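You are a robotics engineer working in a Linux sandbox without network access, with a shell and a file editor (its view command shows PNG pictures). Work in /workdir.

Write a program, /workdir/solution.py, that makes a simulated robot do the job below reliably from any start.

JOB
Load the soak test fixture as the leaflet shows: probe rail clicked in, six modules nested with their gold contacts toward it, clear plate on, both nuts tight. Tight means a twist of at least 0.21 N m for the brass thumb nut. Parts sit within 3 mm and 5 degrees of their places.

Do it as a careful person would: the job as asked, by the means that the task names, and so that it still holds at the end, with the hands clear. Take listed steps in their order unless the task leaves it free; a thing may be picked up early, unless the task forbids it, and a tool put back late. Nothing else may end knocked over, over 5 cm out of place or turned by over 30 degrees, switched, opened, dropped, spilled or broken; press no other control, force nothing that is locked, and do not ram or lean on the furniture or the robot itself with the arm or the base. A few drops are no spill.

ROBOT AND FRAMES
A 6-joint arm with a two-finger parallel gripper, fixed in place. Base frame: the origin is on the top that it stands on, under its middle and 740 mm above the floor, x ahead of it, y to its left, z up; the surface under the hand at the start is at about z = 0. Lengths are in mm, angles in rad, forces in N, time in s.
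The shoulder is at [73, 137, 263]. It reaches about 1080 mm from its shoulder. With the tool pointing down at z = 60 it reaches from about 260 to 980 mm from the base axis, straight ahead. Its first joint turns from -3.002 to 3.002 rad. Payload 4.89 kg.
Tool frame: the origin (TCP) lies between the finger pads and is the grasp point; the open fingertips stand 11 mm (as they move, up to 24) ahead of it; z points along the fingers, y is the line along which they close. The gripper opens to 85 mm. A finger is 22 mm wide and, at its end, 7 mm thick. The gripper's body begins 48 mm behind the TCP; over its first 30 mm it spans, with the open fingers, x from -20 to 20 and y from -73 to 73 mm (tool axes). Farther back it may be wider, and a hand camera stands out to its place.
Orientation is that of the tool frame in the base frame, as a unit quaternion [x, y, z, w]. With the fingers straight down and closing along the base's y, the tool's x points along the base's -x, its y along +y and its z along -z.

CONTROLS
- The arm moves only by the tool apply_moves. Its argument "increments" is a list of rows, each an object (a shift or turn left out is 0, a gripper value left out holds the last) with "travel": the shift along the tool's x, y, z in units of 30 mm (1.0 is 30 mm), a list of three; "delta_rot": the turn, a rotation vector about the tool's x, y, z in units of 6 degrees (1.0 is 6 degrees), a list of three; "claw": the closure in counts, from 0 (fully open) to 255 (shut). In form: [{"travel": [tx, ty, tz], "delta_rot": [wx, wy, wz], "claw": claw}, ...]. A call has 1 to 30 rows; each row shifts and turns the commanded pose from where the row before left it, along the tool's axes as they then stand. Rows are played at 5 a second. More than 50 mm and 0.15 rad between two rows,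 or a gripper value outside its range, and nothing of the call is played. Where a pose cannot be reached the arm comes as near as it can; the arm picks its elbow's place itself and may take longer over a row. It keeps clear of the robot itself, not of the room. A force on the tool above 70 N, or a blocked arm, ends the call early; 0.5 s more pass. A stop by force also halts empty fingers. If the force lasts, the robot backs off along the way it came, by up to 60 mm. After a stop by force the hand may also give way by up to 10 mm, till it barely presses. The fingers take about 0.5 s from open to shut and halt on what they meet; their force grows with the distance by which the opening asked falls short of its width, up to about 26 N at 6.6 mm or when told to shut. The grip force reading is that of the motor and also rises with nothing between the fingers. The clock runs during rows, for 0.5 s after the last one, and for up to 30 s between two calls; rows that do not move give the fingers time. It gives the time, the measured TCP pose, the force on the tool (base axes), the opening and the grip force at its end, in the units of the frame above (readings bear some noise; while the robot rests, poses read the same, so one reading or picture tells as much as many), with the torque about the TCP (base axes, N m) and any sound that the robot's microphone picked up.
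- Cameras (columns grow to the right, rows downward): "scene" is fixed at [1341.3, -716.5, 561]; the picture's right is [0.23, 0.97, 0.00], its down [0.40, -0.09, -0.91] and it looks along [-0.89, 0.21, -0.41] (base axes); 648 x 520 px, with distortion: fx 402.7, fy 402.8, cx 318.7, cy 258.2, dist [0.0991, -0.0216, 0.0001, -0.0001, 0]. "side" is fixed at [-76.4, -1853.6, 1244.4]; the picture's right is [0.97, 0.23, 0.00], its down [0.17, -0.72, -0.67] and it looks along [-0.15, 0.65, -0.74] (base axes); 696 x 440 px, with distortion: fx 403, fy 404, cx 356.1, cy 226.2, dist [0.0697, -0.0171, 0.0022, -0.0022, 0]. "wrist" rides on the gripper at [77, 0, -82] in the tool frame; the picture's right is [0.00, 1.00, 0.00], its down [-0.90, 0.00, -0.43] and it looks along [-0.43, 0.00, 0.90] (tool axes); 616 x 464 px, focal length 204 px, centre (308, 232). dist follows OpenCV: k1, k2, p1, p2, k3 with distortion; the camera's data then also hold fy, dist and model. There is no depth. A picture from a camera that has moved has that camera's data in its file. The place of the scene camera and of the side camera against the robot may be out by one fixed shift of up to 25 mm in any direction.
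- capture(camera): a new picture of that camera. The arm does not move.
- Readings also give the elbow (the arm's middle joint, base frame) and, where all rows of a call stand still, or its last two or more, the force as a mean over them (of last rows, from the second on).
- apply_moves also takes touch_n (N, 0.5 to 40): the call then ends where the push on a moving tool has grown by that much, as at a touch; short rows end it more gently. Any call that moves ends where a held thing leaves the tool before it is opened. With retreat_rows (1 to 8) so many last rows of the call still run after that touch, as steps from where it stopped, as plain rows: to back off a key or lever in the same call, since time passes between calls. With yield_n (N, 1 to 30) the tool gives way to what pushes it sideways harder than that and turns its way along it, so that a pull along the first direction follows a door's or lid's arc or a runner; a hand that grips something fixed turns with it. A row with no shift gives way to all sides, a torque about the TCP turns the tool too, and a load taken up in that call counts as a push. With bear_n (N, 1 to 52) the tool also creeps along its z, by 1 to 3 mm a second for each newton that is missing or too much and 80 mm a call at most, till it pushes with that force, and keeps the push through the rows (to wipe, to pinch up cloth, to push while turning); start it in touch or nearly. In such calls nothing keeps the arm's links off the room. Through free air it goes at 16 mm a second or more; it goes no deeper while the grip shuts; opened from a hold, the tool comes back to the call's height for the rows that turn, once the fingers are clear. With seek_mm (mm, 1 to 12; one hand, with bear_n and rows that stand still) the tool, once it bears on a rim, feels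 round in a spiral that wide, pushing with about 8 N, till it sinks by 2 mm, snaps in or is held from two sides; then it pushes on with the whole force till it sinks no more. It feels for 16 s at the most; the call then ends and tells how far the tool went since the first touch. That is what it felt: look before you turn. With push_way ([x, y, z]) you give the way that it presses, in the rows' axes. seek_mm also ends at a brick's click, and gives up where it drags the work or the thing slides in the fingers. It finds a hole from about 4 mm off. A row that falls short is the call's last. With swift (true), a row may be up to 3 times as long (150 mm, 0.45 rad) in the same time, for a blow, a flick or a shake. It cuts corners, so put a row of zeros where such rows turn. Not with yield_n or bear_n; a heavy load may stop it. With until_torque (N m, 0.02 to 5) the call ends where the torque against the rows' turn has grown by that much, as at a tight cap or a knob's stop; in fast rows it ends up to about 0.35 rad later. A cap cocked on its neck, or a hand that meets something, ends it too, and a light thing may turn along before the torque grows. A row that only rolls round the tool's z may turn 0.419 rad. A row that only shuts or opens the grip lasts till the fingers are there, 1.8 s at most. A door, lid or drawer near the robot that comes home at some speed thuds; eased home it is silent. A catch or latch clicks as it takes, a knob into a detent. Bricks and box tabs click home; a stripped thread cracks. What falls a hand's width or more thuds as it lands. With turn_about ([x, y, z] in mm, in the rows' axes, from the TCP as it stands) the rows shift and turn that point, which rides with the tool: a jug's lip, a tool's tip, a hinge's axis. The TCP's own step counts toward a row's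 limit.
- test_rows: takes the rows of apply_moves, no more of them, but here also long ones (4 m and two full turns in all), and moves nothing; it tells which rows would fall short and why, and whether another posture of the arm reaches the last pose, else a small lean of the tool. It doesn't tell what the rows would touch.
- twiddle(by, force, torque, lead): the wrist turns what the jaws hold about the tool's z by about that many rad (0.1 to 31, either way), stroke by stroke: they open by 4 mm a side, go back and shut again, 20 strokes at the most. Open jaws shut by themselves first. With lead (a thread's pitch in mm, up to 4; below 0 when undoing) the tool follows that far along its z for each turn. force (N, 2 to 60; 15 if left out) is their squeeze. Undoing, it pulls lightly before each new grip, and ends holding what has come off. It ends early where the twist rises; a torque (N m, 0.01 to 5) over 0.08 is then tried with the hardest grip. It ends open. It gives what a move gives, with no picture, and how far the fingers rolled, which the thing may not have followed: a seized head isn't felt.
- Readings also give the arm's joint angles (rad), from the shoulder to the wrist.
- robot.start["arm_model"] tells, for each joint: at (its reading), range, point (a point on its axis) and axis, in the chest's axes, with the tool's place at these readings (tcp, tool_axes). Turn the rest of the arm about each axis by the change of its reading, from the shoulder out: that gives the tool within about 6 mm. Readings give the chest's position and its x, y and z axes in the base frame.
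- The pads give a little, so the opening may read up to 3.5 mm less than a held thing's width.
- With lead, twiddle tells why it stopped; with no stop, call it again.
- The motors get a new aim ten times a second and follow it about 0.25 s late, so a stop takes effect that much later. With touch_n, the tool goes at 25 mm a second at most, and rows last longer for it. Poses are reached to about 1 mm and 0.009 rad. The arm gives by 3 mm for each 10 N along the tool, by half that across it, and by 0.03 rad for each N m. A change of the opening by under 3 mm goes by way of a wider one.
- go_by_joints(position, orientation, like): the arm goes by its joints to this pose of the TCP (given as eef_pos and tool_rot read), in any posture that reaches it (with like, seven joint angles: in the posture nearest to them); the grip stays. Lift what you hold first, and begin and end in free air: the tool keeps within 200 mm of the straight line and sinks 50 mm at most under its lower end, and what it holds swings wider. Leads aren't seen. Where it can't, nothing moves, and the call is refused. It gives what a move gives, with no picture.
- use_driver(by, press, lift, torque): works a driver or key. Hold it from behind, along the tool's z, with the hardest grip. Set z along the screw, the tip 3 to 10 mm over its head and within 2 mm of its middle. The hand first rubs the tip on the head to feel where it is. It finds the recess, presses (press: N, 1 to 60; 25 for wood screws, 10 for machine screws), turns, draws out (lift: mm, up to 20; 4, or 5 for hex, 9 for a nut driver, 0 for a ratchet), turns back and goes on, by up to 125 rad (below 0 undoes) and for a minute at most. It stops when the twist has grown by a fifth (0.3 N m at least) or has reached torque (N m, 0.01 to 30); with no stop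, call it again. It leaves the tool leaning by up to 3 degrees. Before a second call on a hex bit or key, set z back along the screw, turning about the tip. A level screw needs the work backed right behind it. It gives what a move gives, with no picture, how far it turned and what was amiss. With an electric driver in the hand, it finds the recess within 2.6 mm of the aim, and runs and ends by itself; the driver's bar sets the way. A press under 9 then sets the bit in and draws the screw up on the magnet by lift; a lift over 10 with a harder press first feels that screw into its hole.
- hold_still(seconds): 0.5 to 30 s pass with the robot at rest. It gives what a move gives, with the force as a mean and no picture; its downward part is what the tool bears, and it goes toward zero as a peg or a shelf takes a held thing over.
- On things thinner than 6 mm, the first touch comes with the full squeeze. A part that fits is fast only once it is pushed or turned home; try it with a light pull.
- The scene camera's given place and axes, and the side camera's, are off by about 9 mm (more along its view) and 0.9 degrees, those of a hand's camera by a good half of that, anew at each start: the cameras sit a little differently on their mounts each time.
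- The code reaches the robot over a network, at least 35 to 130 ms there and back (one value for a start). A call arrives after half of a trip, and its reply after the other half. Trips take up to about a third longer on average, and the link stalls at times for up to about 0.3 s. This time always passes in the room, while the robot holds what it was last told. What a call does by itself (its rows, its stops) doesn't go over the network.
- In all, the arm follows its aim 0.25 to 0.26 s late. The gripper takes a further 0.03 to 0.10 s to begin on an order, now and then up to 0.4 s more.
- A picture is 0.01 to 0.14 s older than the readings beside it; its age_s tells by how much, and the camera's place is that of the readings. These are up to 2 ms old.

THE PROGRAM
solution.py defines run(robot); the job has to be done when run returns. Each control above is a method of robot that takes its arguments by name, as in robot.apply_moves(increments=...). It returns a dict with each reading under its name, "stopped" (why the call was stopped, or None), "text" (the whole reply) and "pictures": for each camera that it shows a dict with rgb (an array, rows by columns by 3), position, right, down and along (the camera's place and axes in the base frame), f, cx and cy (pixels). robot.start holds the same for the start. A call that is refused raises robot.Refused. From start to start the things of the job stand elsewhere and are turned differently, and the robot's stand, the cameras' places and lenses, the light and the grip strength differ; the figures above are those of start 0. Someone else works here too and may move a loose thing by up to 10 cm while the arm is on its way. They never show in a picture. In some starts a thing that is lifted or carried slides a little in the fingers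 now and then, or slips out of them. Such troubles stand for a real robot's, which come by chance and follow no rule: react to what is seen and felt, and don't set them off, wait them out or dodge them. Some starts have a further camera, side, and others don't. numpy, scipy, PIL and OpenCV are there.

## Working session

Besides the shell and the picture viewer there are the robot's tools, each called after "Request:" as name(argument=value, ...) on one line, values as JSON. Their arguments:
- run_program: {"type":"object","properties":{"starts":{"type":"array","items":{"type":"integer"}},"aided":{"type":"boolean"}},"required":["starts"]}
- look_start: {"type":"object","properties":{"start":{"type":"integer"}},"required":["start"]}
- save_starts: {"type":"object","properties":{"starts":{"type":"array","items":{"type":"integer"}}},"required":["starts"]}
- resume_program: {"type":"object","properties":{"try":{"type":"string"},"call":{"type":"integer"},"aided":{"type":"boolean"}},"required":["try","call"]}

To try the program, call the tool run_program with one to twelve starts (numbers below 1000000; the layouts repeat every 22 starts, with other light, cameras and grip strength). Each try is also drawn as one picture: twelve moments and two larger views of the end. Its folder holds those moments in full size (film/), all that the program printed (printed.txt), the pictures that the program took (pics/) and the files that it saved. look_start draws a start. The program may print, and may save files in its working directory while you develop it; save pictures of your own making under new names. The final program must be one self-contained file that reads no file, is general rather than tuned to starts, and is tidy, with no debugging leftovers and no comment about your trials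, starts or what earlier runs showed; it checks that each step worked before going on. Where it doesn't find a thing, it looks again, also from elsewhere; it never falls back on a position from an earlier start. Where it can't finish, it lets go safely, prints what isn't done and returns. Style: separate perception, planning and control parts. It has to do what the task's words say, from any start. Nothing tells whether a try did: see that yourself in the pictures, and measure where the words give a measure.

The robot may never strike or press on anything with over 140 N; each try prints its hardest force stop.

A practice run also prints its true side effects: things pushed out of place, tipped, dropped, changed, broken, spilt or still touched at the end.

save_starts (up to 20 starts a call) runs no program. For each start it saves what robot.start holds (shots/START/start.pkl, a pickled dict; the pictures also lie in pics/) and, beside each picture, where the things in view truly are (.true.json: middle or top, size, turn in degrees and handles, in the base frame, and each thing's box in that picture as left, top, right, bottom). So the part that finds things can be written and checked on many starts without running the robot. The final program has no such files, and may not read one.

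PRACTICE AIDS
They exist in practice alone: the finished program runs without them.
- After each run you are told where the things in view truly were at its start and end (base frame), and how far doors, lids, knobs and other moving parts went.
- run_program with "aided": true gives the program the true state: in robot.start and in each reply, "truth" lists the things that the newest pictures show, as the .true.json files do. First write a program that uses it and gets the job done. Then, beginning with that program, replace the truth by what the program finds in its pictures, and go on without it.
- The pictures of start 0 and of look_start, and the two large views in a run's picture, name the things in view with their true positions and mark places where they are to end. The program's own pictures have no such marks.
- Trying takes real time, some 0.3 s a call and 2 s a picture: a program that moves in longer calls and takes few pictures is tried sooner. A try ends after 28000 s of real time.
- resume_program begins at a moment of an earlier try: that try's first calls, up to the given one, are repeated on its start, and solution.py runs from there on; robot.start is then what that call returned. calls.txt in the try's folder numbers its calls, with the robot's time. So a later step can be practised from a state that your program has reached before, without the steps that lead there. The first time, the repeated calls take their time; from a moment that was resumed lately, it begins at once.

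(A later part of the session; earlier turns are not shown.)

```bash
cd /workdir; cat src/d_find.py
```

```text
# =====================================================================================
# Perception: finding the things
# =====================================================================================

class Chart:
    """The colour classes of several pictures, laid on one level rectangle."""

    def __init__(self, views, frame, half_sizes, cell, height):
        x, y = np.meshgrid(*(np.arange(-half, half + cell / 2, cell) for half in half_sizes))
        self.points = transform(frame, np.dstack([x, y, 0 * x])) * [1, 1, 0] + UP * height
        self.cell, self.yaw = cell, yaw_of(frame)
        self.maps, total = dict.fromkeys(views[0].maps, 0), 0
        for view in views:
            in_camera = transform(inverse(view.camera), self.points).astype(np.float32)
            weight = (300 * float(view.camera[2, 3] - height) / np.sum(in_camera ** 2, axis=2)) ** 2
            at = view.pixels(in_camera).astype(np.float32)
            weight *= cv2.remap(view.clear, at, None, cv2.INTER_LINEAR) * (in_camera[..., 2] > 10)
            total = total + weight
            for name, image in view.maps.items():
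                self.maps[name] = self.maps[name] + weight * cv2.remap(image, at, None, cv2.INTER_LINEAR)
        self.maps = {name: image / (total + 1e-9) for name, image in self.maps.items()}
        self.seen = (total > 0.01).astype(np.float32)

    def mean_under(self, image, kernel):
        """The mean of what was seen of a map under a kernel, and whether enough of it was seen."""
        margin = len(kernel) // 2
        share, total = slide(np.pad([self.seen, image * self.seen], [(0, 0), (margin, margin), (margin, margin)]),
                             kernel / kernel.sum())
        return total / np.maximum(share, 1e-3), share > 0.55

    def kernel_axes(self, radius, yaw):
        steps = np.arange(-int(radius / self.cell), int(radius / self.cell) + 1) * self.cell
        x, y = np.meshgrid(steps, steps)
        turn = yaw - self.yaw
        return x * np.cos(turn) + y * np.sin(turn), y * np.cos(turn) - x * np.sin(turn)

    def standing_out(self, inner_map, inner, ring_map, ring):
        inside, inside_seen = self.mean_under(inner_map, inner)
        around, around_seen = self.mean_under(ring_map, ring)
        return (inside - around) * (inside_seen & around_seen)

    def peaks(self, scores, yaws, apart, count):
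        """The poses with the highest scores, from one map of scores for each yaw."""
        score, best, found = np.max(scores, axis=0), np.argmax(scores, axis=0), []
        while score.max() > 0.15 and len(found) < count:
            spot = np.unravel_index(np.argmax(score), score.shape)
            found.append(pose(self.points[spot] * [1, 1, 0], yaws[best[spot]]))
            score = score * (np.linalg.norm(self.points - self.points[spot], axis=2) > apart)
        return found

    def rectangles(self, inner_map, ring_map, length, width, count, allowed=1.0):
        """The poses of the rectangles that stand out best from a ring round them."""
        yaws, scores = np.arange(0, np.pi, min(0.15, 3.5 * self.cell / length)), []
        for yaw in yaws:
            x, y = self.kernel_axes(np.hypot(length, width) / 2 + 32, yaw)
            outside = np.maximum(np.abs(x) - length / 2, np.abs(y) - width / 2)
            scores.append(self.standing_out(inner_map, outside < 0, ring_map, (outside > 3) & (outside < 22)) * allowed)
        return self.peaks(scores, yaws, length / 2, count)

    def spots(self, image, radius, ring, count, allowed):
        """The poses of the round patches that stand out best."""
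        distance = np.hypot(*self.kernel_axes(ring + 8, 0))
        score = self.standing_out(image, distance < radius, image, (distance > ring) & (distance < ring + 8))
        return self.peaks([smooth(score, 3 / self.cell) * allowed], [0.0], 2.2 * radius, count)

    def covered(self, frame, corners, margin):
        """Where the chart lies within a margin of the upright box round these corners of a thing."""
        level = pose(frame[:3, 3], yaw_of(frame))
        local, outline = transform(inverse(level), self.points), transform(inverse(level) @ frame, corners)
        return np.all(((local > outline.min(0) - margin) & (local < outline.max(0) + margin))[..., :2], axis=2)


def nearest_views(views, points, count, share=0.9):
    """The views that show these points from nearest."""
    showing = [view for view in views if view.shows(points) > share]
    return sorted(showing, key=lambda view: np.linalg.norm(view.camera[:3, 3] - points.mean(0)))[:count]


def find_fixture(views, mount):
    """The fixture's pose, without regard to its label's side, or None. Refines the camera's mount."""
    chart = Chart(views, pose((400, 0, 0)), (800, 800), 6, DECK_Z)
    for rough in chart.rectangles(chart.maps["plain"], 1 - chart.maps["bench"], 280, 156, 3):
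        fixture = calibrate(fit_pose(SHAPES["fixture"], rough, views, reaches=(8, 6, 4, 3)), views, mount, (6, 4, 3, 2))
        if edge_support(SHAPES["fixture"], fixture, views) > 0.52:
            return fixture
        mount.frame = CAMERA_ON_TOOL
    return None


def find_bench(views, fixture):
    """The bench top's least and greatest x and y in the fixture's frame: where its outline holds the most blue."""
    chart = Chart(views, fixture, BENCH_SIZE / 2 + 300, 6, 0)
    outline = np.ones(np.round(BENCH_SIZE[::-1] / chart.cell).astype(int) + 1)
    blue = slide((chart.maps["bench"] - 0.1) * chart.seen, outline)
    middle = np.array(np.unravel_index(np.argmax(blue), blue.shape)[::-1]) * chart.cell - 300
    return middle + np.outer([-0.5, 0.5], BENCH_SIZE)


def find_leaflet(views, fixture, bench):
    """The pose of the leaflet's stand, or None. Its foot is a long white edge that faces the fixture."""
    chart = Chart(views, fixture, (650, 650), 6, 0)
    toward, to_fixture = fixture[:3, 3] - chart.points, inverse(fixture)
    yaws, scores = yaw_of(fixture) + np.arange(-np.pi, np.pi, 0.07), []
    for yaw in yaws:
        x, y = chart.kernel_axes(LEAFLET_WIDTH / 2 + 50, yaw)
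        beyond, front = np.abs(x) - LEAFLET_WIDTH / 2, heading(yaw + np.pi / 2)
        face = (beyond < 0) & (y < 0) & (y > -40)
        ring = (beyond < 40) & (y < 20) & (y > -40) & ~((beyond < 4) & (y < 4))
        back = transform(to_fixture, chart.points - LEAFLET_DEPTH * front)[..., :2]
        allowed = np.all((back > bench[0] - 50) & (back < bench[1] + 50), axis=2)
        allowed &= toward @ front > 0.6 * np.linalg.norm(toward, axis=2)
        scores.append(chart.standing_out(chart.maps["white"], face, 1 - chart.maps["bench"], ring) * allowed)
    for rough in chart.peaks(scores, yaws, 0, 1):
        return fit_pose(SHAPES["leaflet"], rough, views, reaches=(10, 8, 5, 3))
    return None


def find_tray(views, fixture, bench):
    """The pink tray's pose, or None."""
    chart = Chart(views, fixture @ pose((*bench.mean(0), 0)), np.ptp(bench, axis=0) / 2, 6, 8)
    for rough in chart.rectangles(chart.maps["tray"], chart.maps["tray"], 220, 160, 1):
        return fit_pose(SHAPES["tray"], rough, nearest_views(views, transform(rough, SHAPES["tray"].hull), 4, 0.4) or views)
    return None


def rough_parts(kind, chart, allowed, count):
    """Rough poses of what looks like a part of this kind, best first."""
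    maps = chart.maps
    if kind == "rail":
        return chart.rectangles(maps["white"], maps["white"], 198, 24, count, allowed)
    if kind == "plate":
        return chart.rectangles(maps["red"], maps["red"], 78, 16, count, allowed)
    if kind == "nut":
        return chart.spots(maps["gold"], 12, 20, count, allowed)
    return chart.spots(np.maximum(maps["plain"] - 3 * maps["gold"], 0), 13, 28, count, allowed)


def match_score(kind, frame, views):
    """How well a part at this pose fits the pictures; above 1 it is taken to be there."""
    if kind == "module":
        return best_shift(SHAPES[kind], frame, views, 1)[0] / 0.58
    return edge_support(SHAPES[kind], frame, views) / {"rail": 0.6, "plate": 0.35, "nut": 0.45}[kind]


def best_fit(kind, frames, views, spreads=RESTING, reaches=FROM_AFAR):
    """Score and pose of the best of the fits that begin at these poses."""
    fits = [fit_pose(SHAPES[kind], frame, views, spreads, reaches) for frame in frames]
    return max(((match_score(kind, frame, views), frame) for frame in fits), key=lambda entry: entry[0])


def likely_poses(kind, rough, rest, views, count, detail=0.5):
    """The poses near a rough one, lying in this way at any turn, that look most like the pictures."""
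    guesses = [best_shift(SHAPES[kind], rough @ pose(yaw=yaw) @ rest, views[:2], 12, detail)
               for yaw in np.arange(18) * np.pi / 9]
    return [frame for _, frame in sorted(guesses, key=lambda guess: -guess[0])[:count]]


def identify(kind, rough, views):
    """Score and exact pose of a part of this kind that stands near a rough pose."""
    if kind != "module":
        return best_fit(kind, [rough], views)
    return best_fit(kind, likely_poses(kind, rough, np.eye(4), views, 2), views, reaches=(3, 2, 1.5))


def identify_fallen(kind, rough, views, guess):
    """The same for a part that may have fallen over or may lean on something, with a guess at its pose."""
    shape, standing = SHAPES[kind], identify(kind, rough, views)
    if standing[0] > 1.3:
        return standing
    starts = [guess] + [nudged(standing[1], np.r_[UP * 5, 0.3 * heading(angle)], transform(standing[1], shape.middle))
                        for angle in np.arange(6) * np.pi / 3]
    for rest in TOPPLED[kind]:
        starts += likely_poses(kind, rough, rest, views, 4, 0.15) if kind in ("module", "nut") else [rough @ rest]

    def ranked(frames, spreads, reaches):
        fits = [fit_pose(shape, frame, views, spreads, reaches) for frame in frames]
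        return sorted(((edge_support(shape, frame, views), frame) for frame in fits), key=lambda entry: -entry[0])

    level = ranked(starts, RESTING, (3, 2, 1.5))
    support, frame = ranked([frame for _, frame in level[:6]] + starts[:7], ANYHOW, (3, 2.5, 2, 1.5, 1.5))[0]
    differs = tilt_of(frame) > 0.1 or frame[2, 3] > rough[2, 3] + 4
    if differs and support > edge_support(shape, standing[1], views) + 0.08:
        return support / 0.42, frame
    return standing


def held_pose(kind, expected, view):
    """The pose, in the tool's frame, of a part that may have slid or swung between the pads."""
    shape, down = SHAPES[kind], -view.tool[2, :3] * [1, 0, 1]
    view.tool = np.eye(4)
    spreads = (0.7, 0, 1.5, 0, 0.03, 0)

    def fit(drop, swing):
        frame = fit_pose(shape, nudged(expected, np.r_[drop * down, 0, swing, 0], PAD_CENTRE), [view], spreads,
                         (4, 2.5, 1.5, 1.5), PAD_CENTRE)
        return edge_support(shape, frame, [view]) - 0.003 * drop - 0.3 * abs(swing), frame

    score, frame = fit(0, 0)
    if score < 0.65:
        swings = np.arange(-4, 5) * (0.05 if kind in ("rail", "plate") else 0.1)
        best_score, best = max((fit(drop, swing) for drop in (0, 3, 6, 9) for swing in swings), key=lambda entry: entry[0])
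        frame = best if best_score > score + 0.12 else frame
    return frame


def placing_error(kind, frame, goal):
    """How far a part is from a goal pose, in mm and in rad."""
    middle, error = SHAPES[kind].middle, inverse(goal) @ frame
    turn = tilt_of(error) if kind == "nut" else np.linalg.norm(rotation_vector(error))
    return np.linalg.norm(transform(error, middle) - middle), turn


def has_moved(part, view):
    """Whether a picture shows that a part is no longer where it was measured."""
    if view.shows(part.hull) < 0.4:
        return False
    frame = fit_pose(SHAPES[part.kind], part.frame, [view], reaches=FROM_NEAR)
    shift, turn = placing_error(part.kind, frame, part.frame)
    return edge_support(SHAPES[part.kind], frame, [view]) < 0.25 or shift > 2.5 or turn > 0.07


def is_in_place(part, views):
    """Whether pictures show a part at its pose in the fixture."""
    frame = fit_pose(SHAPES[part.kind], part.frame, views, (20, 20, 4, 0.05, 0.05, 0.3), FROM_NEAR)
    shift, turn = placing_error(part.kind, frame, part.frame)
    return edge_support(SHAPES[part.kind], frame, views) > 0.4 and shift < 3.5 and turn < 0.08


class Part:
    def __init__(self, kind, frame):
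        self.kind, self.frame, self.failed_grasps = kind, frame, []

    @property
    def place(self):
        return transform(self.frame, SHAPES[self.kind].middle)

    @property
    def hull(self):
        return transform(self.frame, SHAPES[self.kind].hull)

    @property
    def stands(self):
        """Whether it is upright on the bench or in the tray."""
        return tilt_of(self.frame) < 1e-3 and self.frame[2, 3] < TRAY_FLOOR + 1

    def overlaps(self, other):
        points = transform(inverse(other.frame) @ self.frame, body_points(self.kind))
        return any(np.all((points > low + 3.5) & (points < high - 3.5), axis=1).any()
                   for low, high in np.swapaxes(BOXES[other.kind], 1, 2))

    def seen_best_in(self, views):
        return nearest_views(views, self.hull, 3 if self.stands else 4, 0.99 if self.kind in ("module", "nut") else 0.45)


class Scene:
    """What is known of the workplace. The fixture's frame has the leaflet and the wall at -y."""

    COUNTS = {"plate": 1, "rail": 1, "nut": 2, "module": 6}

    def __init__(self, fixture, views):
        self.leaflet = find_leaflet(views, fixture, find_bench(views, fixture))
        turned = self.leaflet is not None and transform(inverse(fixture), self.leaflet[:3, 3])[1] > 0
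        self.fixture = fixture @ pose(yaw=np.pi * turned)
        self.bench = find_bench(views, self.fixture)
        self.tray, self.loose, self.fitted, self.fallen = None, [], [], set()

    def screens(self):
        """The corners of the tall things that may hide a part from the camera."""
        return ROBOT_STAND + ([] if self.leaflet is None else [transform(self.leaflet, LEAFLET_UPPER_PART)])

    def on_bench(self, points, margin):
        local = transform(inverse(self.fixture), points)[..., :2]
        return bool(np.all((local > self.bench[0] + margin) & (local < self.bench[1] - margin)))

    def on_floor(self, place, yaw):
        """The pose of a part that stands at a place, on the bench or in the tray."""
        in_tray = self.tray is not None and np.all(np.abs(transform(inverse(self.tray), place)[:2]) < (106, 76))
        return pose((*place[:2], TRAY_FLOOR * in_tray), yaw)

    def of_kind(self, kind):
        return [part for part in self.loose if part.kind == kind]

    def wanted(self, kind):
        return self.COUNTS[kind] - sum(part.kind == kind for part in self.fitted)

    @contextlib.contextmanager
    def without(self, part):
        loose, self.loose = self.loose, [other for other in self.loose if other is not part]
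        try:
            yield
        finally:
            self.loose = loose

    def identify(self, part, views, may_have_fallen):
        """Score and pose of a part like this one near its place."""
        rough = self.on_floor(part.place, yaw_of(part.frame))
        if may_have_fallen and part.kind in self.fallen:
            return identify_fallen(part.kind, rough, views, part.frame)
        return identify(part.kind, rough, views)

    def recheck(self, part, views):
        """Refits a loose part to the views that show it, and forgets it if it is no longer there."""
        near = part.seen_best_in(views)
        if not near:
            return
        score, frame = 0, self.on_floor(part.place, yaw_of(part.frame))
        if part.stands:
            score, frame = best_fit(part.kind, [frame], near, reaches=(4, 2.5, 1.5, 1.5))
        if score < 1.3:
            score, frame = max((score, frame), self.identify(part, near, True), key=lambda entry: entry[0])
        if score > 1:
            part.frame = frame
        else:
            self.loose.remove(part)

    def search(self, views, centre=None, reach=None):
        """Adds the parts not yet known that these views show, on the whole bench or round a place."""
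        if centre is None:
            chart = Chart(views, self.fixture @ pose((*self.bench.mean(0), 0)), np.ptp(self.bench, axis=0) / 2, 4, 20)
        else:
            chart = Chart(views, pose(centre), (reach, reach), 3, 20)
        on_bench = chart.covered(self.fixture, box_corners(*self.bench.T, [0]), -12)
        if self.leaflet is not None:
            on_bench &= ~chart.covered(self.leaflet, SHAPES["leaflet"].hull, 0)
        for kind, count in self.COUNTS.items():
            missing = self.wanted(kind) - len(self.of_kind(kind))
            if not self.wanted(kind) or (count == 1 and missing == 0):
                continue
            allowed = on_bench & ~chart.covered(self.fixture, SHAPES["fixture"].hull, 5)
            for part in self.loose:
                allowed &= ~chart.covered(part.frame, SHAPES[part.kind].hull, 5)
            guesses = [Part(kind, rough) for rough in rough_parts(kind, chart, allowed, max(missing, 0) + 2)]
            fits = [self.identify(guess, guess.seen_best_in(views), missing > 0)
                    for guess in guesses if guess.seen_best_in(views)]
            for score, frame in sorted(fits, key=lambda entry: -entry[0])[:1 if count == 1 else None]:
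                part = Part(kind, frame)
                if score > 1 and not any(part.overlaps(other) for other in self.loose):
                    self.loose.append(part)

    def update(self, views, centre, reach):
        """Brings what is known of the parts round a place up to date."""
        for part in [part for part in self.loose if flat_distance(part.place, centre) < reach]:
            self.recheck(part, views)
        self.search(views, centre, reach + 60)
```

```bash
cd /workdir; cat src/k_kin.py src/l_plan.py
```

```text
# =====================================================================================
# Planning: the arm's reach
# =====================================================================================

def tool_yaw(tool):
    return yaw_of(tool[:3, :3] @ FINGERS_DOWN)


def tool_lean(tool):
    """The tool's tilt as a rotation vector in its own yawed frame."""
    return rotation_vector(rotation(-UP * tool_yaw(tool)) @ tool[:3, :3] @ FINGERS_DOWN)


class Kinematics:
    """The arm's joints as screw axes, taken from the robot's own arm model."""

    MARGINS = np.array([0.1, 0.1, 0.16, 0.1, 0.1, 0.07])

    def __init__(self, start):
        model = start["arm_model"]
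        chest = pose(start["chest position"], axes=nearest_rotation(np.transpose(start["chest axes"])))
        self.used = [i for i, axis in enumerate(model["axis"]) if np.linalg.norm(axis) > 0.5]
        self.home = np.array(model["at"])[self.used]
        self.limits = np.array(model["range"])[self.used]
        self.points = transform(chest, model["point"])[self.used]
        axes = np.array(model["axis"])[self.used] @ chest[:3, :3].T
        self.axes = axes / np.linalg.norm(axes, axis=1, keepdims=True)
        self.tool = chest @ pose(model["tcp"], axes=nearest_rotation(np.transpose(model["tool_axes"])))

    def forward(self, joints):
        """The tool's pose, and a point on and the direction of each joint's axis."""
        motion, points, axes = np.eye(4), np.zeros((6, 3)), np.zeros((6, 3))
        for i in range(6):
            points[i] = motion[:3, :3] @ self.points[i] + motion[:3, 3]
            axes[i] = motion[:3, :3] @ self.axes[i]
            step = np.eye(4)
            step[:3, :3] = rotation(axes[i] * (joints[i] - self.home[i]))
            step[:3, 3] = points[i] - step[:3, :3] @ points[i]
            motion = step @ motion
        return motion @ self.tool, points, axes

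    def solve(self, target, seed):
        """The joint angles near the seed that give this pose, or None."""
        joints = np.array(seed, float)
        for _ in range(25):
            tool, points, axes = self.forward(joints)
            error = np.r_[target[:3, 3] - tool[:3, 3], 300 * rotation_vector(target[:3, :3] @ tool[:3, :3].T)]
            if np.linalg.norm(error) < 0.5:
                return joints
            jacobian = np.r_[np.cross(axes, tool[:3, 3] - points).T, 300 * axes.T]
            step = np.linalg.solve(jacobian.T @ jacobian + 25 * np.eye(6), jacobian.T @ error)
            joints += step * min(1.0, 0.4 / np.abs(step).max())
        return None

    def azimuth(self, place):
        return np.arctan2(place[1] - self.points[0, 1], place[0] - self.points[0, 0])

    def radius(self, place):
        return flat_distance(place, self.points[0])

    def joints_for(self, target):
        """Joint angles for this pose in the arm's starting posture, whatever their limits, or None."""
        swing = wrap(self.azimuth(target[:3, 3]) - self.azimuth(self.tool[:3, 3]))
        seed = self.home.copy()
        seed[0] += swing
        seed[5] += wrap(swing - tool_yaw(target) + tool_yaw(self.tool))
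        joints = self.solve(target, seed)
        return None if joints is None else np.r_[joints[:5], wrap(joints[5])]

    def within_limits(self, joints, share=1.0):
        """Whether the joints keep this share of their margins from the ends of their ranges."""
        if joints is None:
            return False
        return bool(np.all(np.minimum(joints - self.limits[:, 0], self.limits[:, 1] - joints) > share * self.MARGINS))

    def glide(self, start, end, step, turn):
        """Poses from start (left out) to end, turning the way round that the wrist's range allows."""
        shift, yaw, lean = end[:3, 3] - start[:3, 3], tool_yaw(start), tool_lean(start)
        yaw_change, lean_change = wrap(tool_yaw(end) - yaw), tool_lean(end) - lean
        before, after = self.joints_for(start), self.joints_for(end)
        if before is not None and after is not None:
            by_joints = after[0] - before[0] - (after[5] - before[5])
            yaw_change += 2 * np.pi * round((by_joints - yaw_change) / (2 * np.pi))
        angle = np.hypot(yaw_change, np.linalg.norm(lean_change))
        count = int(max(1, np.ceil(np.linalg.norm(shift) / step), np.ceil(angle / turn)))
        return [pose(start[:3, 3] + s * shift, yaw + s * yaw_change, rotation(lean + s * lean_change) @ FINGERS_DOWN)
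                for s in np.arange(1, count + 1) / count]


# =====================================================================================
# Planning: obstacles, routes, viewpoints and grasps
# =====================================================================================

FAR = 40.0
TRANSIT_MARGIN, TRANSIT_HEIGHT = 14.0, 70.0


class Obstacles:
    """Convex solids, each bounded by planes in 26 directions of its own frame."""

    DIRECTIONS = np.array([way / np.linalg.norm(way) for way in box_corners(*[(-1, 0, 1)] * 3) if way.any()])

    def __init__(self, solids):
        self.normals = np.array([self.DIRECTIONS @ frame[:3, :3].T for frame, _, _ in solids], np.float32)
        self.offsets = np.array([(transform(frame, corners) @ normals.T).max(axis=0) + padding
                                 for (frame, corners, padding), normals in zip(solids, self.normals)], np.float32)

    def clearance(self, balls):
        """The least distance, up to FAR, between the solids and balls given as rows of x, y, z and radius."""
        low, high = (balls[:, :3] - balls[:, 3:]).min(axis=0), (balls[:, :3] + balls[:, 3:]).max(axis=0)
        gaps = self.normals @ ((low + high) / 2) - np.abs(self.normals) @ ((high - low) / 2) - self.offsets
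        near = gaps.max(axis=1) < FAR
        distances = self.normals[near] @ balls[:, :3].T.astype(np.float32) - self.offsets[near, :, None]
        return float(np.min(distances.max(axis=1) - balls[:, 3], initial=FAR))


def room_obstacles(scene, gripped=None, floor=0.0):
    """All that is known to stand in the room, but for the body of a part that is being gripped."""
    def boxes(kind, frame, padding=0.0, first=0):
        return [(frame, box_corners(*box), padding) for box in BOXES[kind][first:]]

    endless, wall = (-3000, 3000), scene.bench[0, 1]
    solids = boxes("robot", np.eye(4), 3.0) + boxes("fixture", scene.fixture)
    solids += [(np.eye(4), box_corners(endless, endless, (floor - 50, floor)), 0.0),
               (scene.fixture, box_corners(endless, (wall - 500, wall), endless), 12.0)]
    if scene.leaflet is not None:
        face = pose(axes=rotation([np.arctan2(LEAFLET_DEPTH, LEAFLET_HEIGHT), 0, 0]))
        solids.append((scene.leaflet @ face, transform(inverse(face), SHAPES["leaflet"].hull), 10.0))
    if scene.tray is not None:
        solids += boxes("tray", scene.tray)
    for part in scene.loose + scene.fitted:
        solids += boxes(part.kind, part.frame, first=int(part is gripped))
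    return Obstacles(solids)


def hand_balls(opening):
    """The gripper, the camera and the wrist as balls in the tool's frame."""
    half, tip = opening / 2, fingertip_reach(opening)
    pad = box_corners(np.linspace(-FINGER_HALF_WIDTH, FINGER_HALF_WIDTH, 6), (half, half + 7), tip - np.arange(4) * 7)
    finger = np.r_[np.c_[pad, np.zeros(len(pad))], [(0, half + 9, tip - 26, 8), (0, half + 15, tip - 42, 13),
                                                    (0, half / 2 + 32, tip - 62, 17), (0, half / 4 + 43, -63, 20)]]
    return np.r_[finger, finger * [1, -1, 1, 1],
                 [(0, 0, -68, 24), (0, 0, -105, 42), (0, 0, -150, 42), (0, 0, -195, 44), (0, 0, -242, 58),
                  (77, 0, -86, 28), (45, 0, -100, 22)]]


def part_balls(kind, frame):
    """A part at this pose as balls without a radius."""
    points = transform(frame, body_points(kind))
    return np.c_[points, np.zeros(len(points))]


class Router:
    """Finds ways among the obstacles for the arm, with the hand and its load given as balls."""

    def __init__(self, kinematics, obstacles, *bodies):
        self.kinematics, self.obstacles, self.bodies = kinematics, obstacles, bodies

    def lowest(self, tool):
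        return min(np.min(transform(tool, body[:, :3])[:, 2] - body[:, 3]) for body in self.bodies)

    def clearance(self, tool, joints=None, share=1.0):
        """The clearance at a pose; far below zero where the arm cannot take it."""
        joints = self.kinematics.joints_for(tool) if joints is None else joints
        if not self.kinematics.within_limits(joints, share):
            return -np.inf
        _, points, axes = self.kinematics.forward(joints)
        arm = np.r_[np.linspace(points[2], points[3], 7), [points[3] + 45 * axes[3], points[4]]]
        groups = [np.c_[transform(tool, body[:, :3]), body[:, 3]] for body in self.bodies]
        return min(self.obstacles.clearance(balls) for balls in groups + [np.c_[arm, np.full(len(arm), 56)]])

    def is_free(self, waypoints, margin, step):
        joints = self.kinematics.joints_for(waypoints[0])
        for start, end in zip(waypoints, waypoints[1:]):
            for tool in self.kinematics.glide(start, end, step, step / 200):
                joints = None if joints is None else self.kinematics.solve(tool, joints)
                if joints is None or self.clearance(tool, joints, 0.4) < margin:
                    return False
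        return True

    def above(self, tool):
        """The nearest pose straight above this one that is in free air, or None."""
        least = max(0.0, TRANSIT_HEIGHT - self.lowest(tool))
        raised = (shifted(tool, UP * rise) for rise in least + np.arange(0, 100, 12))
        return next((top for top in raised if self.clearance(top, share=0.4) > TRANSIT_MARGIN + 2), None)

    def way_out(self, start, backward=False):
        """Waypoints from a tight spot into free air, the first being the spot itself, or None."""
        margin = min(2.0, self.clearance(shifted(start, UP * 3), share=0.2) - 0.7)
        ways = [[]]
        if backward and tilt_of(start[:3, :3] @ FINGERS_DOWN) > 0.1:
            ways.insert(0, [-65 * start[:3, 2]])
        ways += [[UP * 13, UP * 13 + distance * heading(tool_yaw(start) + angle)]
                 for distance in (30, 60, 110, 170) for angle in np.arange(12) * np.pi / 6]
        for offsets in ways:
            waypoints = [start] + [shifted(start, offset) for offset in offsets]
            top = self.above(waypoints[-1])
            if top is not None and self.is_free((waypoints + [top])[:2], margin, 6) \
                    and self.is_free(waypoints[1:] + [top], 4.0, 8):
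                return waypoints + [top]
        return None

    def transits(self, start, goal, open_place):
        """Lists of waypoints between two poses in free air, the plainest first. Detours lean toward an open place."""
        margin = min(TRANSIT_MARGIN, self.clearance(start, share=0.2) - 1, self.clearance(goal, share=0.2) - 1)
        return (way + [goal] for way in self.detours(start, goal, open_place)
                if all(self.clearance(tool) > margin for tool in way) and self.is_free([start] + way + [goal], margin, 14))

    def detours(self, start, goal, open_place):
        """Lists of waypoints to try between two poses, from plain to roundabout."""
        def over(rise):
            return [shifted(end, UP * (max(start[2, 3], goal[2, 3]) + rise - end[2, 3])) for end in (start, goal)]

        def aside(share, spread):
            place = start[:3, 3] + share * (goal[:3, 3] - start[:3, 3])
            place = place + (open_place - place) * [1, 1, 0] * chance.random() * spread / 200
            place = place + np.r_[chance.normal(0, spread / 2, 2), chance.random() * spread]
            turned = np.clip(share + chance.normal(0, 0.5), 0, 1)
            return pose(place, axes=between[round(turned * (len(between) - 1))][:3, :3])

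        yield from ([], over(0), over(25), over(60))
        between, chance = [start] + self.kinematics.glide(start, goal, 50, 0.1), np.random.default_rng(0)
        for spread in np.linspace(40, 240, 250):
            yield [aside(share, spread) for share in np.sort(chance.random(chance.integers(1, 4)))]
        yield from (over(120), over(200), over(280))

    def viewpoints(self, start, place, distance):
        """Poses in free air from which the hand camera looks at a place, the handiest first."""
        aims = ((0, 0.28, 0), (0.6, 0, 0), (1, 0.5, 0), (1.5, -0.3, 0), (2, -0.3, 0.45), (2.5, -0.6, 0.45),
                (2.5, 0.6, -0.45), (3, -0.5, 0.8), (3.5, -0.85, 0.8))
        options = itertools.product(aims, (1.0, 1.3, 1.7), np.arange(-5, 7) * np.pi / 6)
        for (_, slant, pitch), stretch, turn in sorted(options, key=lambda it: it[0][0] + 6 * it[1] + 0.2 * abs(it[2])):
            yaw = tool_yaw(start) + turn
            sight = (np.cos(slant) * UP - np.sin(slant) * heading(yaw)) * distance * stretch
            tool = tool_pose((0, 0, 0), yaw, pitch)
            tool[:3, 3] = place + sight - (tool @ CAMERA_ON_TOOL)[:3, 3]
            line_of_sight = np.c_[place + np.linspace(0.4, 1, 12)[:, None] * sight, np.zeros(12)]
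            if self.lowest(tool) > TRANSIT_HEIGHT and self.obstacles.clearance(line_of_sight) > 10 \
                    and self.clearance(tool) > TRANSIT_MARGIN + 2:
                yield tool


class Grasp:
    """A way to take a part: the tool's pose in the part's frame before and after the fingers close.

    The two differ where the fingers come in rolled and turn the part square to their pads."""

    def __init__(self, kind, tip, yaw, pitch, cost, fits=True, roll=0.0, width=None):
        self.width = width or GRIP_WIDTHS[kind]
        square = tool_pose(tip + UP * FINGER_HALF_WIDTH * abs(np.sin(pitch)), yaw, pitch)
        self.holding = shifted(square, -square[:3, 2] * fingertip_reach(self.width))
        self.taking = nudged(self.holding, np.r_[0, 0, 4 * abs(roll), roll * heading(yaw)], square[:3, 3])
        self.cost, self.fits = cost + 1.5 * abs(pitch) + 10 * abs(roll), fits and roll == 0
        self.spare = 28 * abs(roll)

    def held(self, tool, frame):
        """A part's pose in the tool's frame once the fingers have closed on it and centred it."""
        planned = inverse(self.holding)
        found = inverse(tool @ inverse(self.taking) @ self.holding) @ frame
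        error = found @ self.holding
        slide_in_pads = (transform(error, PAD_CENTRE) - PAD_CENTRE) * [1, 0, 1]
        return nudged(planned, np.r_[slide_in_pads, rotation_vector(error) * [0, 1, 0]], PAD_CENTRE)


def list_grasps(kind):
    """The grasps of a part. Those that don't fit it into the fixture serve to move it to a better place."""
    pitches = np.radians([0, 15, -15, 30, -30, 45, -45, 60, -60])
    if kind == "module":
        holds = [((0, 7.5, 11.5), yaw, 0, True, None) for yaw in (np.pi / 2, -np.pi / 2)]
        holds += [((0, 0, 4), yaw, 2, False, 39.5) for yaw in (0, np.pi)]
    elif kind == "rail":
        holds = [((x, 0, 12), yaw, abs(x) / 100, abs(x) < 50, None) for x in (-30, 30, -82, 82, -88, 88) for yaw in (0, np.pi)]
    elif kind == "plate":
        holds = [((x, 0, 17), yaw, abs(x) / 15, True, None) for x in (0, -18, 18) for yaw in (0, np.pi)]
    else:
        holds = [((0, 0, 3), yaw, 0, True, None) for yaw in np.arange(12) * np.pi / 6]
    grasps = [Grasp(kind, np.array(tip, float), yaw, pitch, cost + 4 * (not fits),
                    fits and (kind != "nut" or pitch == 0), roll, width)
              for tip, yaw, cost, fits, width in holds for pitch in pitches
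              for roll in ((0, 0.22, -0.22, 0.45, -0.45) if kind in ("rail", "module") else (0,))]
    if kind == "module":
        grasps += [Grasp(kind, np.array([0.0, 8.0 * end, 1.5]), side * np.pi / 2, -side * end * pitch, 4, False)
                   for side in (-1, 1) for end in (-1, 1) for pitch in np.radians([120, 135])]
    return grasps


GRASPS = {kind: list_grasps(kind) for kind in GRIP_WIDTHS}

# How far above its place a part is clear of the fixture, and how far above it first meets a pin, wall or stud.
HOVER_HEIGHTS = {"module": 36.0, "rail": 26.0, "plate": 36.0, "nut": 18.0}
ENTRY_HEIGHTS = {"module": 11.0, "rail": 13.0, "plate": 19.0, "nut": 3.0}
RELEASE_GAP = 13.0


class Transfer:
    """A planned move of a part to a goal: its place in the fixture or, failing that, a better spot on the bench."""

    def __init__(self, part, grasp, opening, way_in, goal, final):
        self.part, self.grasp, self.opening, self.way_in = part, grasp, opening, way_in
        self.goal, self.final = goal, final


class Planner:
    def __init__(self, kinematics, scene):
        self.kinematics, self.scene = kinematics, scene

    def router(self, opening, kind=None, held=None):
        """A router for the hand, with a part of this kind at `held` in the tool's frame if it carries one."""
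        load = [] if kind is None else [part_balls(kind, held)]
        return Router(self.kinematics, room_obstacles(self.scene), hand_balls(opening), *load)

    def possible_picks(self, part, fitting):
        """Grasps that are in reach and clear, each with the opening to come in with, best first."""
        def lean(grasp):
            return np.arccos(np.clip(-(part.frame @ grasp.taking)[2, 2], -1, 1))

        def cost(grasp):
            return grasp.cost + 2.5 * max(0.0, lean(grasp) - 0.8) + 0.6 * part.failed_grasps.count(grasp)

        def room(obstacles, opening):
            return Router(self.kinematics, obstacles, hand_balls(opening)).clearance(tool, joints, 0.6)

        around, beside, picks = room_obstacles(self.scene), room_obstacles(self.scene, part), []
        usable = [grasp for grasp in GRASPS[part.kind]
                  if (grasp.fits or not fitting) and lean(grasp) < 1.15 and part.failed_grasps.count(grasp) < 2]
        for grasp in sorted(usable, key=cost):
            tool = part.frame @ grasp.taking
            joints = self.kinematics.joints_for(tool) if len(picks) < 14 else None
            if joints is None or room(beside, grasp.width) < 1.5:
                continue
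            openings = grasp.width + grasp.spare + np.array([20, 14, 10, 7])
            rooms = [min(room(around, opening), 2.4) for opening in openings]
            if max(rooms) >= 1.5:
                narrower, cramped = int(np.argmax(rooms)), not self.kinematics.within_limits(joints)
                picks.append((cost(grasp) + 0.4 * narrower + 2 * cramped + 0.02 * abs(joints[5]), grasp, openings[narrower]))
        return [(grasp, opening) for _, grasp, opening in sorted(picks, key=lambda pick: pick[0])]

    def lifts(self, part, fitting):
        """The picks that the hand can get to and away from, each with its way in and the pose that the lift ends at."""
        for grasp, opening in self.possible_picks(part, fitting):
            tool = part.frame @ grasp.taking
            empty = self.router(opening).way_out(tool, backward=True)
            with self.scene.without(part):
                loaded = empty and self.router(grasp.width, part.kind, inverse(grasp.holding)).way_out(tool)
            if loaded:
                yield grasp, opening, empty[::-1], loaded[-1]

    def first_goal(self, part, held, width, start, goals):
        """The first goal to which a part at `held` in the tool's frame can be carried and where it can be let go."""
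        with self.scene.without(part):
            hands, loaded = [self.router(width + gap) for gap in (0, RELEASE_GAP)], self.router(width, part.kind, held)
        for goal in goals:
            tool = goal @ inverse(held)
            if all(hand.clearance(tool) > 0.5 for hand in hands):
                way = loaded.way_out(shifted(tool, UP * HOVER_HEIGHTS[part.kind]))
                if way and any(loaded.transits(start, way[-1], self.scene.fixture[:3, 3])):
                    return goal
        return None

    def free_spots(self, part, frames):
        """These poses of a part, shifted to bare and handy spots on the bench, the nearest first."""
        scene = self.scene
        grid = transform(scene.fixture, box_corners(*(np.arange(low + 90, high - 90, 40) for low, high in scene.bench.T), [0]))
        with scene.without(part):
            obstacles = room_obstacles(scene, floor=-FAR)
        for spot in sorted(grid, key=lambda spot: flat_distance(spot, part.place)):
            if 400 < self.kinematics.radius(spot) < 780:
                for frame in frames:
                    goal = shifted(frame, (spot - transform(frame, SHAPES[part.kind].middle)) * [1, 1, 0])
                    balls = part_balls(part.kind, goal)
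                    if scene.on_bench(balls[:, :3], 40) and obstacles.clearance(balls) > 28:
                        yield goal

    def fittings(self, part, goals):
        """Transfers of a part straight to one of these poses in the fixture, best first."""
        goals = sorted(goals, key=lambda goal: abs(wrap(yaw_of(goal) - yaw_of(part.frame))))
        for grasp, opening, way_in, lifted in self.lifts(part, True):
            goal = self.first_goal(part, inverse(grasp.holding), grasp.width, lifted, goals)
            if goal is not None:
                yield Transfer(part, grasp, opening, way_in, goal, True)

    def parking(self, part, held, width, start):
        """A pose on the bench at which a part can be left, or None: upright, or on end if it is held from below."""
        rests = TOPPLED[part.kind][:2] if held[2, 2] > 0 else [np.eye(4)]
        frames = [pose(yaw=yaw_of(part.frame) + turn) @ rest
                  for turn in np.pi / 4 * np.array([1, -1, 0, 2, -2, 3, -3, 4]) for rest in rests]
        goals = (goal for goal in itertools.islice(self.free_spots(part, frames), 80)
                 if tilt_of(goal) < 0.1 or self.possible_picks(Part(part.kind, goal), True))
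        return self.first_goal(part, held, width, start, goals)

    def relocations(self, part):
        """Transfers of a part to a spot where it is easier to take, best first."""
        for grasp, opening, way_in, lifted in self.lifts(part, False):
            goal = self.parking(part, inverse(grasp.holding), grasp.width, lifted)
            if goal is not None:
                yield Transfer(part, grasp, opening, way_in, goal, False)
```

```bash
cd /workdir; cat src/p_arm.py src/q_job.py
```

```text
# =====================================================================================
# Control: the arm and the gripper
# =====================================================================================

FULLY_OPEN = 85.0
ARM_GIVE = np.array([0.15, 0.15, 0.27])


class Setback(Exception):
    """A step went wrong in a way that a fresh look may mend."""


class Slipped(Setback):
    """The part has left the fingers."""


class Arm:
    def __init__(self, robot):
        self.robot, self.kinematics = robot, Kinematics(robot.start)
        self.held_width, self.heard = None, ""
        self.read(robot.start)

    def read(self, reply):
        self.tool = pose(reply["eef_pos"], axes=quaternion_matrix(reply["tool_rot"]))
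        self.wrist_roll, self.opening = reply["joint angles"][-1], reply["opening"]
        self.force = np.array(reply.get("mean force") or reply["ft_force"])
        self.stopped = reply.get("stopped") or ""
        self.heard += str(reply.get("heard") or "")
        if self.held_width is not None and ("left the tool" in self.stopped or self.opening < self.held_width - 6):
            self.held_width = None
            raise Slipped("the part slipped out of the fingers")

    def picture(self):
        return self.robot.capture(camera="wrist")["pictures"]["wrist"]

    def rows(self, waypoints, step, turn):
        """The rows that lead through these poses, with a halt at each."""
        rows = []
        for start, end in zip([self.tool] + waypoints, waypoints):
            poses = self.kinematics.glide(start, end, step, turn)
            steps = [inverse(before) @ after for before, after in zip([start] + poses, poses)]
            rows += [{"travel": (step[:3, 3] / 30).tolist(), "delta_rot": (rotation_vector(step) / np.radians(6)).tolist()}
                     for step in steps] + [{}]
        return rows

    def play(self, rows, **options):
        """Plays rows; tells whether they all ran to their end."""
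        for first in range(0, len(rows), 30):
            reply = self.robot.apply_moves(increments=rows[first:first + 30], **options)
            self.read(reply)
            if self.stopped or "out of reach" in reply["text"]:
                return False
        return True

    def can_follow(self, waypoints):
        """Asks the robot whether it can keep to these poses without meeting itself."""
        tries = ([row for row in self.rows(waypoints, step, step / 250) if row] for step in (60, 120, 240, 480))
        rows = next((rows for rows in tries if len(rows) <= 30), None)
        try:
            return rows is not None and "every row is in reach" in self.robot.test_rows(increments=rows)["text"]
        except self.robot.Refused:
            return False

    def follow(self, waypoints):
        """Moves briskly through free air; tells whether the poses were all in reach."""
        step, turn = (45, 0.13) if self.held_width is None else (30, 0.1)
        arrived = self.play(self.rows(waypoints, step, turn))
        if self.stopped:
            raise Setback("the arm was stopped on its way")
        return arrived

    def creep(self, waypoints, force=8, step=5):
        """Moves slowly near things; tells whether it got there without a touch."""
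        return self.play(self.rows(waypoints, step, step / 100), touch_n=force)

    def push(self, offset, force, step=1.5):
        """Shifts slowly; tells whether a touch ended the shift."""
        return not self.creep([shifted(self.tool, offset)], force, step)

    def settle(self, target, tolerance, span=20.0):
        """Takes out the last of the pose's error, as it shows at `span` from the TCP."""
        for _ in range(8):
            shift, turn = target[:3, 3] - self.tool[:3, 3], rotation_vector(target[:3, :3] @ self.tool[:3, :3].T)
            if max(np.hypot(*shift[:2]), span * abs(turn[2]), abs(shift[2]) / 2, span * np.hypot(*turn[:2]) / 2) < tolerance:
                return
            self.play(self.rows([nudged(self.tool, 0.7 * np.r_[shift, turn], self.tool[:3, 3])], 5, 0.05))

    def feel_in(self, force):
        """Feels round for the pins or walls of a place below, and pushes the part home."""
        self.play([{}] * 3, bear_n=force, seek_mm=4, push_way=(-self.tool[2, :3]).tolist())
        self.relax()

    def relax(self):
        """Gives way till the tool no longer presses on anything."""
        for _ in range(3):
            self.play([{}] * 2)
            force = np.r_[self.force[:2], max(self.force[2], 0)]
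            if np.linalg.norm(force) < 4:
                return
            self.play(self.rows([shifted(self.tool, force * ARM_GIVE)], 3, 0.05))

    def open(self, width):
        self.held_width = None
        self.play([{"claw": int(np.clip(round((FULLY_OPEN - width) * 255 / 85.5), 0, 255))}])

    def grip(self, width, spare):
        """Shuts the fingers; tells whether they hold something of about this width, or up to `spare` wider."""
        self.play([{"claw": 255}])
        self.held_width = width if -3.5 < self.opening - width < 2.6 + spare else None
        return self.held_width is not None

    def screw_down(self, angle, lead, torque):
        """Turns a nut, stroke by stroke, and ends open. Gives whether the twist rose to the torque, and the angle."""
        self.held_width = None
        reply = self.robot.twiddle(by=angle, lead=lead, torque=torque)
        self.read(reply)
        return "rose to the torque" in self.stopped, abs(reply.get("fingers rolled") or 0.0)

    def unwind(self):
        """Rolls the wrist away from the end of its range."""
        excess = abs(self.wrist_roll) - 2.7
        if excess > 0:
            self.follow([self.tool @ pose(yaw=-np.sign(self.wrist_roll) * excess)])


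# =====================================================================================
# Control: the job
# =====================================================================================

SURVEY_HEIGHT = 460.0
VIEWING_DISTANCES = {"module": 180.0, "nut": 180.0, "rail": 250.0, "plate": 280.0}
SEATED_HEIGHTS = {"rail": DECK_Z, "module": NEST_FLOOR, "plate": 44.0, "nut": 58.0}
NUT_RUN, NUT_PITCH = 7.0, 1.25
NUT_TORQUE, PROOF_TORQUES = 0.3, (0.25, 0.25, 0.24, 0.23, 0.22)


class Unfinished(Exception):
    """The job cannot be taken any further."""


def job_steps():
    """Name, kind of part and its allowed poses in the fixture's frame, in the leaflet's order."""
    def either_way(kind):
        return [pose(UP * SEATED_HEIGHTS[kind], yaw) for yaw in (0, np.pi)]

    nests = [pose((x, side * NEST_Y, NEST_FLOOR), np.pi * (side < 0)) for side in (-1, 1) for x in NEST_COLUMNS]
    studs = [[pose((side * POST_X, 0, SEATED_HEIGHTS["nut"] + NUT_RUN), yaw) for yaw in np.arange(12) * np.pi / 6]
             for side in (-1, 1)]
    return ([("probe rail", "rail", either_way("rail"))]
            + [(f"module {number}", "module", [nest]) for number, nest in enumerate(nests, 1)]
            + [("clear plate", "plate", either_way("plate"))]
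            + [(f"thumb nut {number}", "nut", stud) for number, stud in enumerate(studs, 1)])


class Job:
    def __init__(self, robot):
        self.arm, self.mount = Arm(robot), Mount()
        self.scene = self.planner = None
        self.load = self.held = None

    # ---- getting about

    def router(self):
        return self.planner.router(self.arm.opening, self.load and self.load.kind, self.held)

    def leave(self):
        """Gets the hand into free air."""
        for _ in range(2):
            way = self.router().way_out(self.arm.tool, backward=self.load is None)
            way = way[1:] if way else [shifted(self.arm.tool, UP * 40)]
            if np.linalg.norm(way[-1][:3, 3] - self.arm.tool[:3, 3]) < 4 or self.arm.creep(way, force=14):
                return
        raise Setback("the hand caught on something")

    def route(self, router, onward):
        """A way through free air to the first of these poses from which the arm can go on through the rest, or None."""
        ways = router.transits(self.arm.tool, onward[0], self.scene.fixture[:3, 3])
        return next((way for way in itertools.islice(ways, 3) if self.arm.can_follow(way + onward[1:])), None)

    def travel(self, onward):
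        """Goes to the first of these poses if there is a route; tells whether it got there."""
        way = self.route(self.router(), onward)
        return way is not None and self.arm.follow(way)

    # ---- looking

    def look(self):
        view = View(self.arm.picture(), self.arm.tool[:3, 3], self.arm.opening, self.mount)
        view.hide(ROBOT_STAND if self.scene is None else self.scene.screens())
        return view

    def look_at(self, place, distance, count=2):
        """Views of a place from several sides."""
        self.leave()
        if self.arm.opening < FULLY_OPEN - 3:
            self.arm.open(FULLY_OPEN)
        views = []
        for _ in range(count):
            options = (tool for tool in self.router().viewpoints(self.arm.tool, place, distance)
                       if all(abs(wrap(tool_yaw(tool) - tool_yaw(view.tool))) > 1.3
                              or flat_distance((tool @ CAMERA_ON_TOOL)[:3, 3], view.camera[:3, 3]) > 0.5 * distance
                              for view in views))
            if any(self.travel([tool]) for tool in itertools.islice(options, 15)):
                views.append(self.look())
        return views

    def look_round(self):
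        """Finds the fixture from high above, and gives the views taken."""
        arm, views = self.arm, []
        start = arm.tool[:3, 3] * [1, 1, 0]
        for rise, swing in ((0, 0), (60, 0.4), (60, -0.4), (100, 0.8), (100, -0.8)):
            arm.follow([shifted(arm.tool, UP * (SURVEY_HEIGHT + rise - arm.tool[2, 3]))])
            place = rotation(UP * swing) @ start + UP * (SURVEY_HEIGHT + rise)
            for turn in np.radians([-135, -45, 45, 135]):
                tool = tool_pose(place, arm.kinematics.azimuth(place) - 0.25 + turn)
                if arm.can_follow([tool]) and arm.follow([tool]):
                    views.append(self.look())
            fixture = find_fixture(views[-8:], self.mount) if views else None
            if fixture is not None:
                return fixture, views
        raise Unfinished("the fixture was not found")

    def survey(self):
        """Finds the fixture and what stands round it, and measures how the camera sits on the hand."""
        fixture, views = self.look_round()
        self.scene = scene = Scene(fixture, views)
        self.planner = Planner(self.arm.kinematics, scene)
        for view in views:
            view.hide(scene.screens())
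        for distance, reaches in ((330, (4, 2.5, 1.5)), (210, (3, 2, 1.5, 1.5))):
            views += self.look_at(scene.fixture[:3, 3], distance, 4)
            scene.fixture = calibrate(scene.fixture, views, self.mount, reaches)
        for x in (-310, 310):
            views += self.look_at(transform(scene.fixture, (x, 0, 0)), 340)
        scene.tray = find_tray(views, scene.fixture, scene.bench)
        scene.search(views)

    def sweep(self, kind, distance):
        """Looks over the bench patch by patch, outward from the hand, till a part of this kind turns up."""
        scene = self.scene
        lines = [np.linspace(low, high, 2 * round((high - low) / distance) + 1)[1::2] for low, high in scene.bench.T]
        patches = list(transform(scene.fixture, box_corners(*lines, [0])))
        while patches and not scene.of_kind(kind):
            patches.sort(key=lambda patch: flat_distance(patch, self.arm.tool[:3, 3]))
            patch = patches.pop(0)
            views = self.look_at(patch, distance)
            if views:
                scene.update(views, patch, 0.7 * distance)

    def inspect(self, part):
        """Measures a loose part and its neighbours from near; tells whether it is still there."""
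        distance = VIEWING_DISTANCES[part.kind]
        views = self.look_at(part.place, distance, 2 if part.stands else 4)
        if not part.seen_best_in(views):
            views += self.look_at(part.place, 1.4 * distance, 4)
        if views:
            self.scene.update(views, part.place, 0.75 * distance)
        return part in self.scene.loose

    def find_fallen(self, part):
        """Looks for a part that has left the fingers; the hand may have gone on a little since it fell."""
        self.scene.fallen.add(part.kind)
        place = self.arm.tool[:3, 3] * [1, 1, 0]
        place += (part.place - place) * [1, 1, 0] * 70 / max(70, flat_distance(part.place, place))
        views = self.look_at(place, 230, 3)
        if views:
            self.scene.update(views, place, 150)

    # ---- handling

    def choose(self, kind, goals):
        """The next transfer toward getting a part of this kind to one of its goals."""
        scene, planner = self.scene, self.planner
        for distance in (330, 240):
            self.sweep(kind, distance)
        parts = sorted(scene.of_kind(kind), key=lambda part: (len(part.failed_grasps), part.stands,
                                                              flat_distance(part.place, scene.fixture[:3, 3])))
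        if not parts:
            raise Unfinished(f"no {kind} was found")
        part = next((part for part in parts[:-1] if not part.stands or any(planner.fittings(part, goals))), parts[-1])
        if not self.inspect(part):
            raise Setback(f"the {kind} is not where it was")
        cluster = sorted((other for other in scene.loose if flat_distance(other.place, part.place) < 130),
                         key=lambda other: flat_distance(other.place, part.place))[:3]
        for transfer in itertools.chain(planner.fittings(part, goals), *map(planner.relocations, cluster)):
            if self.route(planner.router(transfer.opening), transfer.way_in):
                return transfer
        part.failed_grasps.append(None)
        raise Setback(f"there is no way to take the {kind}")

    def pick(self, transfer):
        arm, part, grasp, way = self.arm, transfer.part, transfer.grasp, transfer.way_in
        part.failed_grasps.append(grasp)
        arm.open(transfer.opening)
        if not self.travel(way):
            raise Setback(f"the {part.kind} is out of reach")
        arm.settle(way[0], 1.5)
        if has_moved(part, self.look()):
            raise Setback(f"the {part.kind} has been moved")
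        if not arm.creep(way[1:], force=6, step=4):
            raise Setback(f"the fingers met something near the {part.kind}")
        arm.settle(way[-1], 0.8)
        if not arm.grip(grasp.width, 0.6 * grasp.spare):
            arm.open(transfer.opening)
            raise Setback(f"the fingers missed the {part.kind}")
        self.scene.loose.remove(part)
        self.load, self.held = part, grasp.held(arm.tool, part.frame)
        self.leave()

    def measure_load(self):
        self.held = held_pose(self.load.kind, self.held, self.look())

    def carry_over(self, goal):
        """Brings the load above a goal, and measures how it then lies in the fingers."""
        way = self.router().way_out(shifted(goal @ inverse(self.held), UP * HOVER_HEIGHTS[self.load.kind]))
        if way is None or not self.travel(way[::-1]) or not self.arm.creep(way[-2::-1]):
            raise Setback(f"there is no way for the {self.load.kind}")
        self.measure_load()

    def release(self):
        self.load = self.held = None
        self.arm.open(self.arm.opening + RELEASE_GAP)

    def set_down(self, goal):
        """Leaves the load on the bench."""
        self.carry_over(goal)
        self.arm.creep([shifted(goal @ inverse(self.held), UP * 8)], force=5, step=3)
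        self.arm.push(-UP * 12, force=3)
        self.scene.loose.append(Part(self.load.kind, goal))
        self.release()

    def seat(self, goal):
        """Lowers the load into its place; tells whether it went home."""
        arm, kind = self.arm, self.load.kind
        tool = goal @ inverse(self.held)
        if not arm.can_follow([shifted(tool, UP * HOVER_HEIGHTS[kind]), tool]) or self.planner.router(arm.opening).clearance(tool) < -1.5:
            return False
        poised = shifted(tool, UP * (ENTRY_HEIGHTS[kind] + 4))
        arm.creep([shifted(tool, UP * HOVER_HEIGHTS[kind]), poised], force=5, step=3)
        arm.settle(poised, 0.5, span=np.abs(SHAPES[kind].hull).max())
        arm.heard = ""
        arm.push(-UP * (ENTRY_HEIGHTS[kind] + 10), force=6)
        if arm.tool[2, 3] - tool[2, 3] > 3:
            arm.feel_in(6 if kind == "nut" else 12)
        if arm.tool[2, 3] - tool[2, 3] > (3 if kind == "nut" else 6):
            return False
        if kind == "rail":
            for force in (12, 20, 30):
                if "snap" not in arm.heard:
                    arm.push(-UP * 15, force, step=1)
            return "snap" in arm.heard
        return True

    def tighten(self, goal):
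        """Runs the nut in the fingers down its stud; tells whether it ended tight."""
        arm, part = self.arm, self.load
        self.load = self.held = None
        self.scene.fitted.append(part)
        part.frame = shifted(goal, -UP * NUT_RUN)
        to_go = 2 * np.pi * (NUT_RUN / NUT_PITCH + 1)
        for _ in range(6):
            stopped, turned = arm.screw_down(min(to_go, 30), NUT_PITCH, NUT_TORQUE)
            to_go -= turned
            if stopped or to_go < 1:
                break
        grip_height = SEATED_HEIGHTS["nut"] + 4 + fingertip_reach(GRIP_WIDTHS["nut"])
        arm.settle(tool_pose((*goal[:2, 3], grip_height), tool_yaw(arm.tool)), 1.0)
        tight = any(arm.screw_down(3, 0, torque)[0] for torque in PROOF_TORQUES)
        arm.unwind()
        return tight

    def insert(self, goal):
        """Puts the load in its place in the fixture, and gives the part."""
        part = self.load
        self.carry_over(goal)
        for _ in range(3):
            if self.seat(goal):
                break
            self.arm.creep([shifted(self.arm.tool, UP * (HOVER_HEIGHTS[part.kind] + goal[2, 3] - (self.arm.tool @ self.held)[2, 3]))], force=25)
            self.measure_load()
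        else:
            raise Setback(f"the {part.kind} did not go into its place")
        if part.kind == "nut":
            if not self.tighten(goal):
                raise Unfinished("a nut did not get tight")
        else:
            self.release()
            self.scene.fitted.append(part)
            part.frame = goal
        return part

    def confirm(self, part):
        """Checks in pictures that a part sits in its place."""
        distance = VIEWING_DISTANCES[part.kind]
        if any(is_in_place(part, self.look_at(part.place, stretch * distance, count))
               for stretch, count in ((1, 2), (1.15, 4))):
            return
        if part.kind in ("rail", "nut"):
            raise Unfinished(f"the {part.kind} does not sit in its place")
        self.scene.fitted.remove(part)
        self.scene.loose.append(part)
        self.scene.fallen.add(part.kind)
        raise Setback(f"the {part.kind} does not sit in its place")

    def recover(self):
        """Ends a failed attempt with an empty hand in free air."""
        for _ in range(3):
            try:
                if self.load is not None and self.arm.held_width is None:
                    part, self.load, self.held = self.load, None, None
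                    self.find_fallen(part)
                self.leave()
                if self.load is not None:
                    self.load.frame = self.arm.tool @ self.held
                    goal = self.planner.parking(self.load, self.held, self.arm.held_width, self.arm.tool)
                    if goal is None:
                        break
                    self.set_down(goal)
                    self.leave()
                return
            except Setback:
                pass
        raise Unfinished("the hand could not be freed")

    def install(self, kind, goals):
        """Gets one part of this kind into the fixture, trying again after each setback."""
        goals = [self.scene.fixture @ goal for goal in goals]
        touched = []
        for _ in range(12):
            try:
                while touched:
                    self.inspect(touched.pop())
                transfer = self.choose(kind, goals)
                touched.append(transfer.part)
                self.pick(transfer)
                touched.clear()
                if transfer.final:
                    self.confirm(self.insert(transfer.goal))
                    return
                self.set_down(transfer.goal)
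            except Setback as setback:
                print(f"Trying again: {setback}.")
                self.recover()
        raise Unfinished(f"the {kind} could not be put in")

    def stand_clear(self):
        """Lets go of what the hand holds and lifts it clear of the work."""
        with contextlib.suppress(Setback, Unfinished):
            if self.scene is not None:
                self.recover()
                self.look_at(self.scene.fixture[:3, 3], 330, 1)


def run(robot):
    job, steps = Job(robot), job_steps()
    try:
        job.survey()
        while steps:
            name, kind, goals = steps[0]
            job.install(kind, goals)
            print(f"Done: {name}.")
            steps.pop(0)
    except (Unfinished, Setback, robot.Refused) as reason:
        print(f"Stopped: {reason}. Not done: {', '.join(name for name, _, _ in steps)}.")
    job.stand_clear()
```

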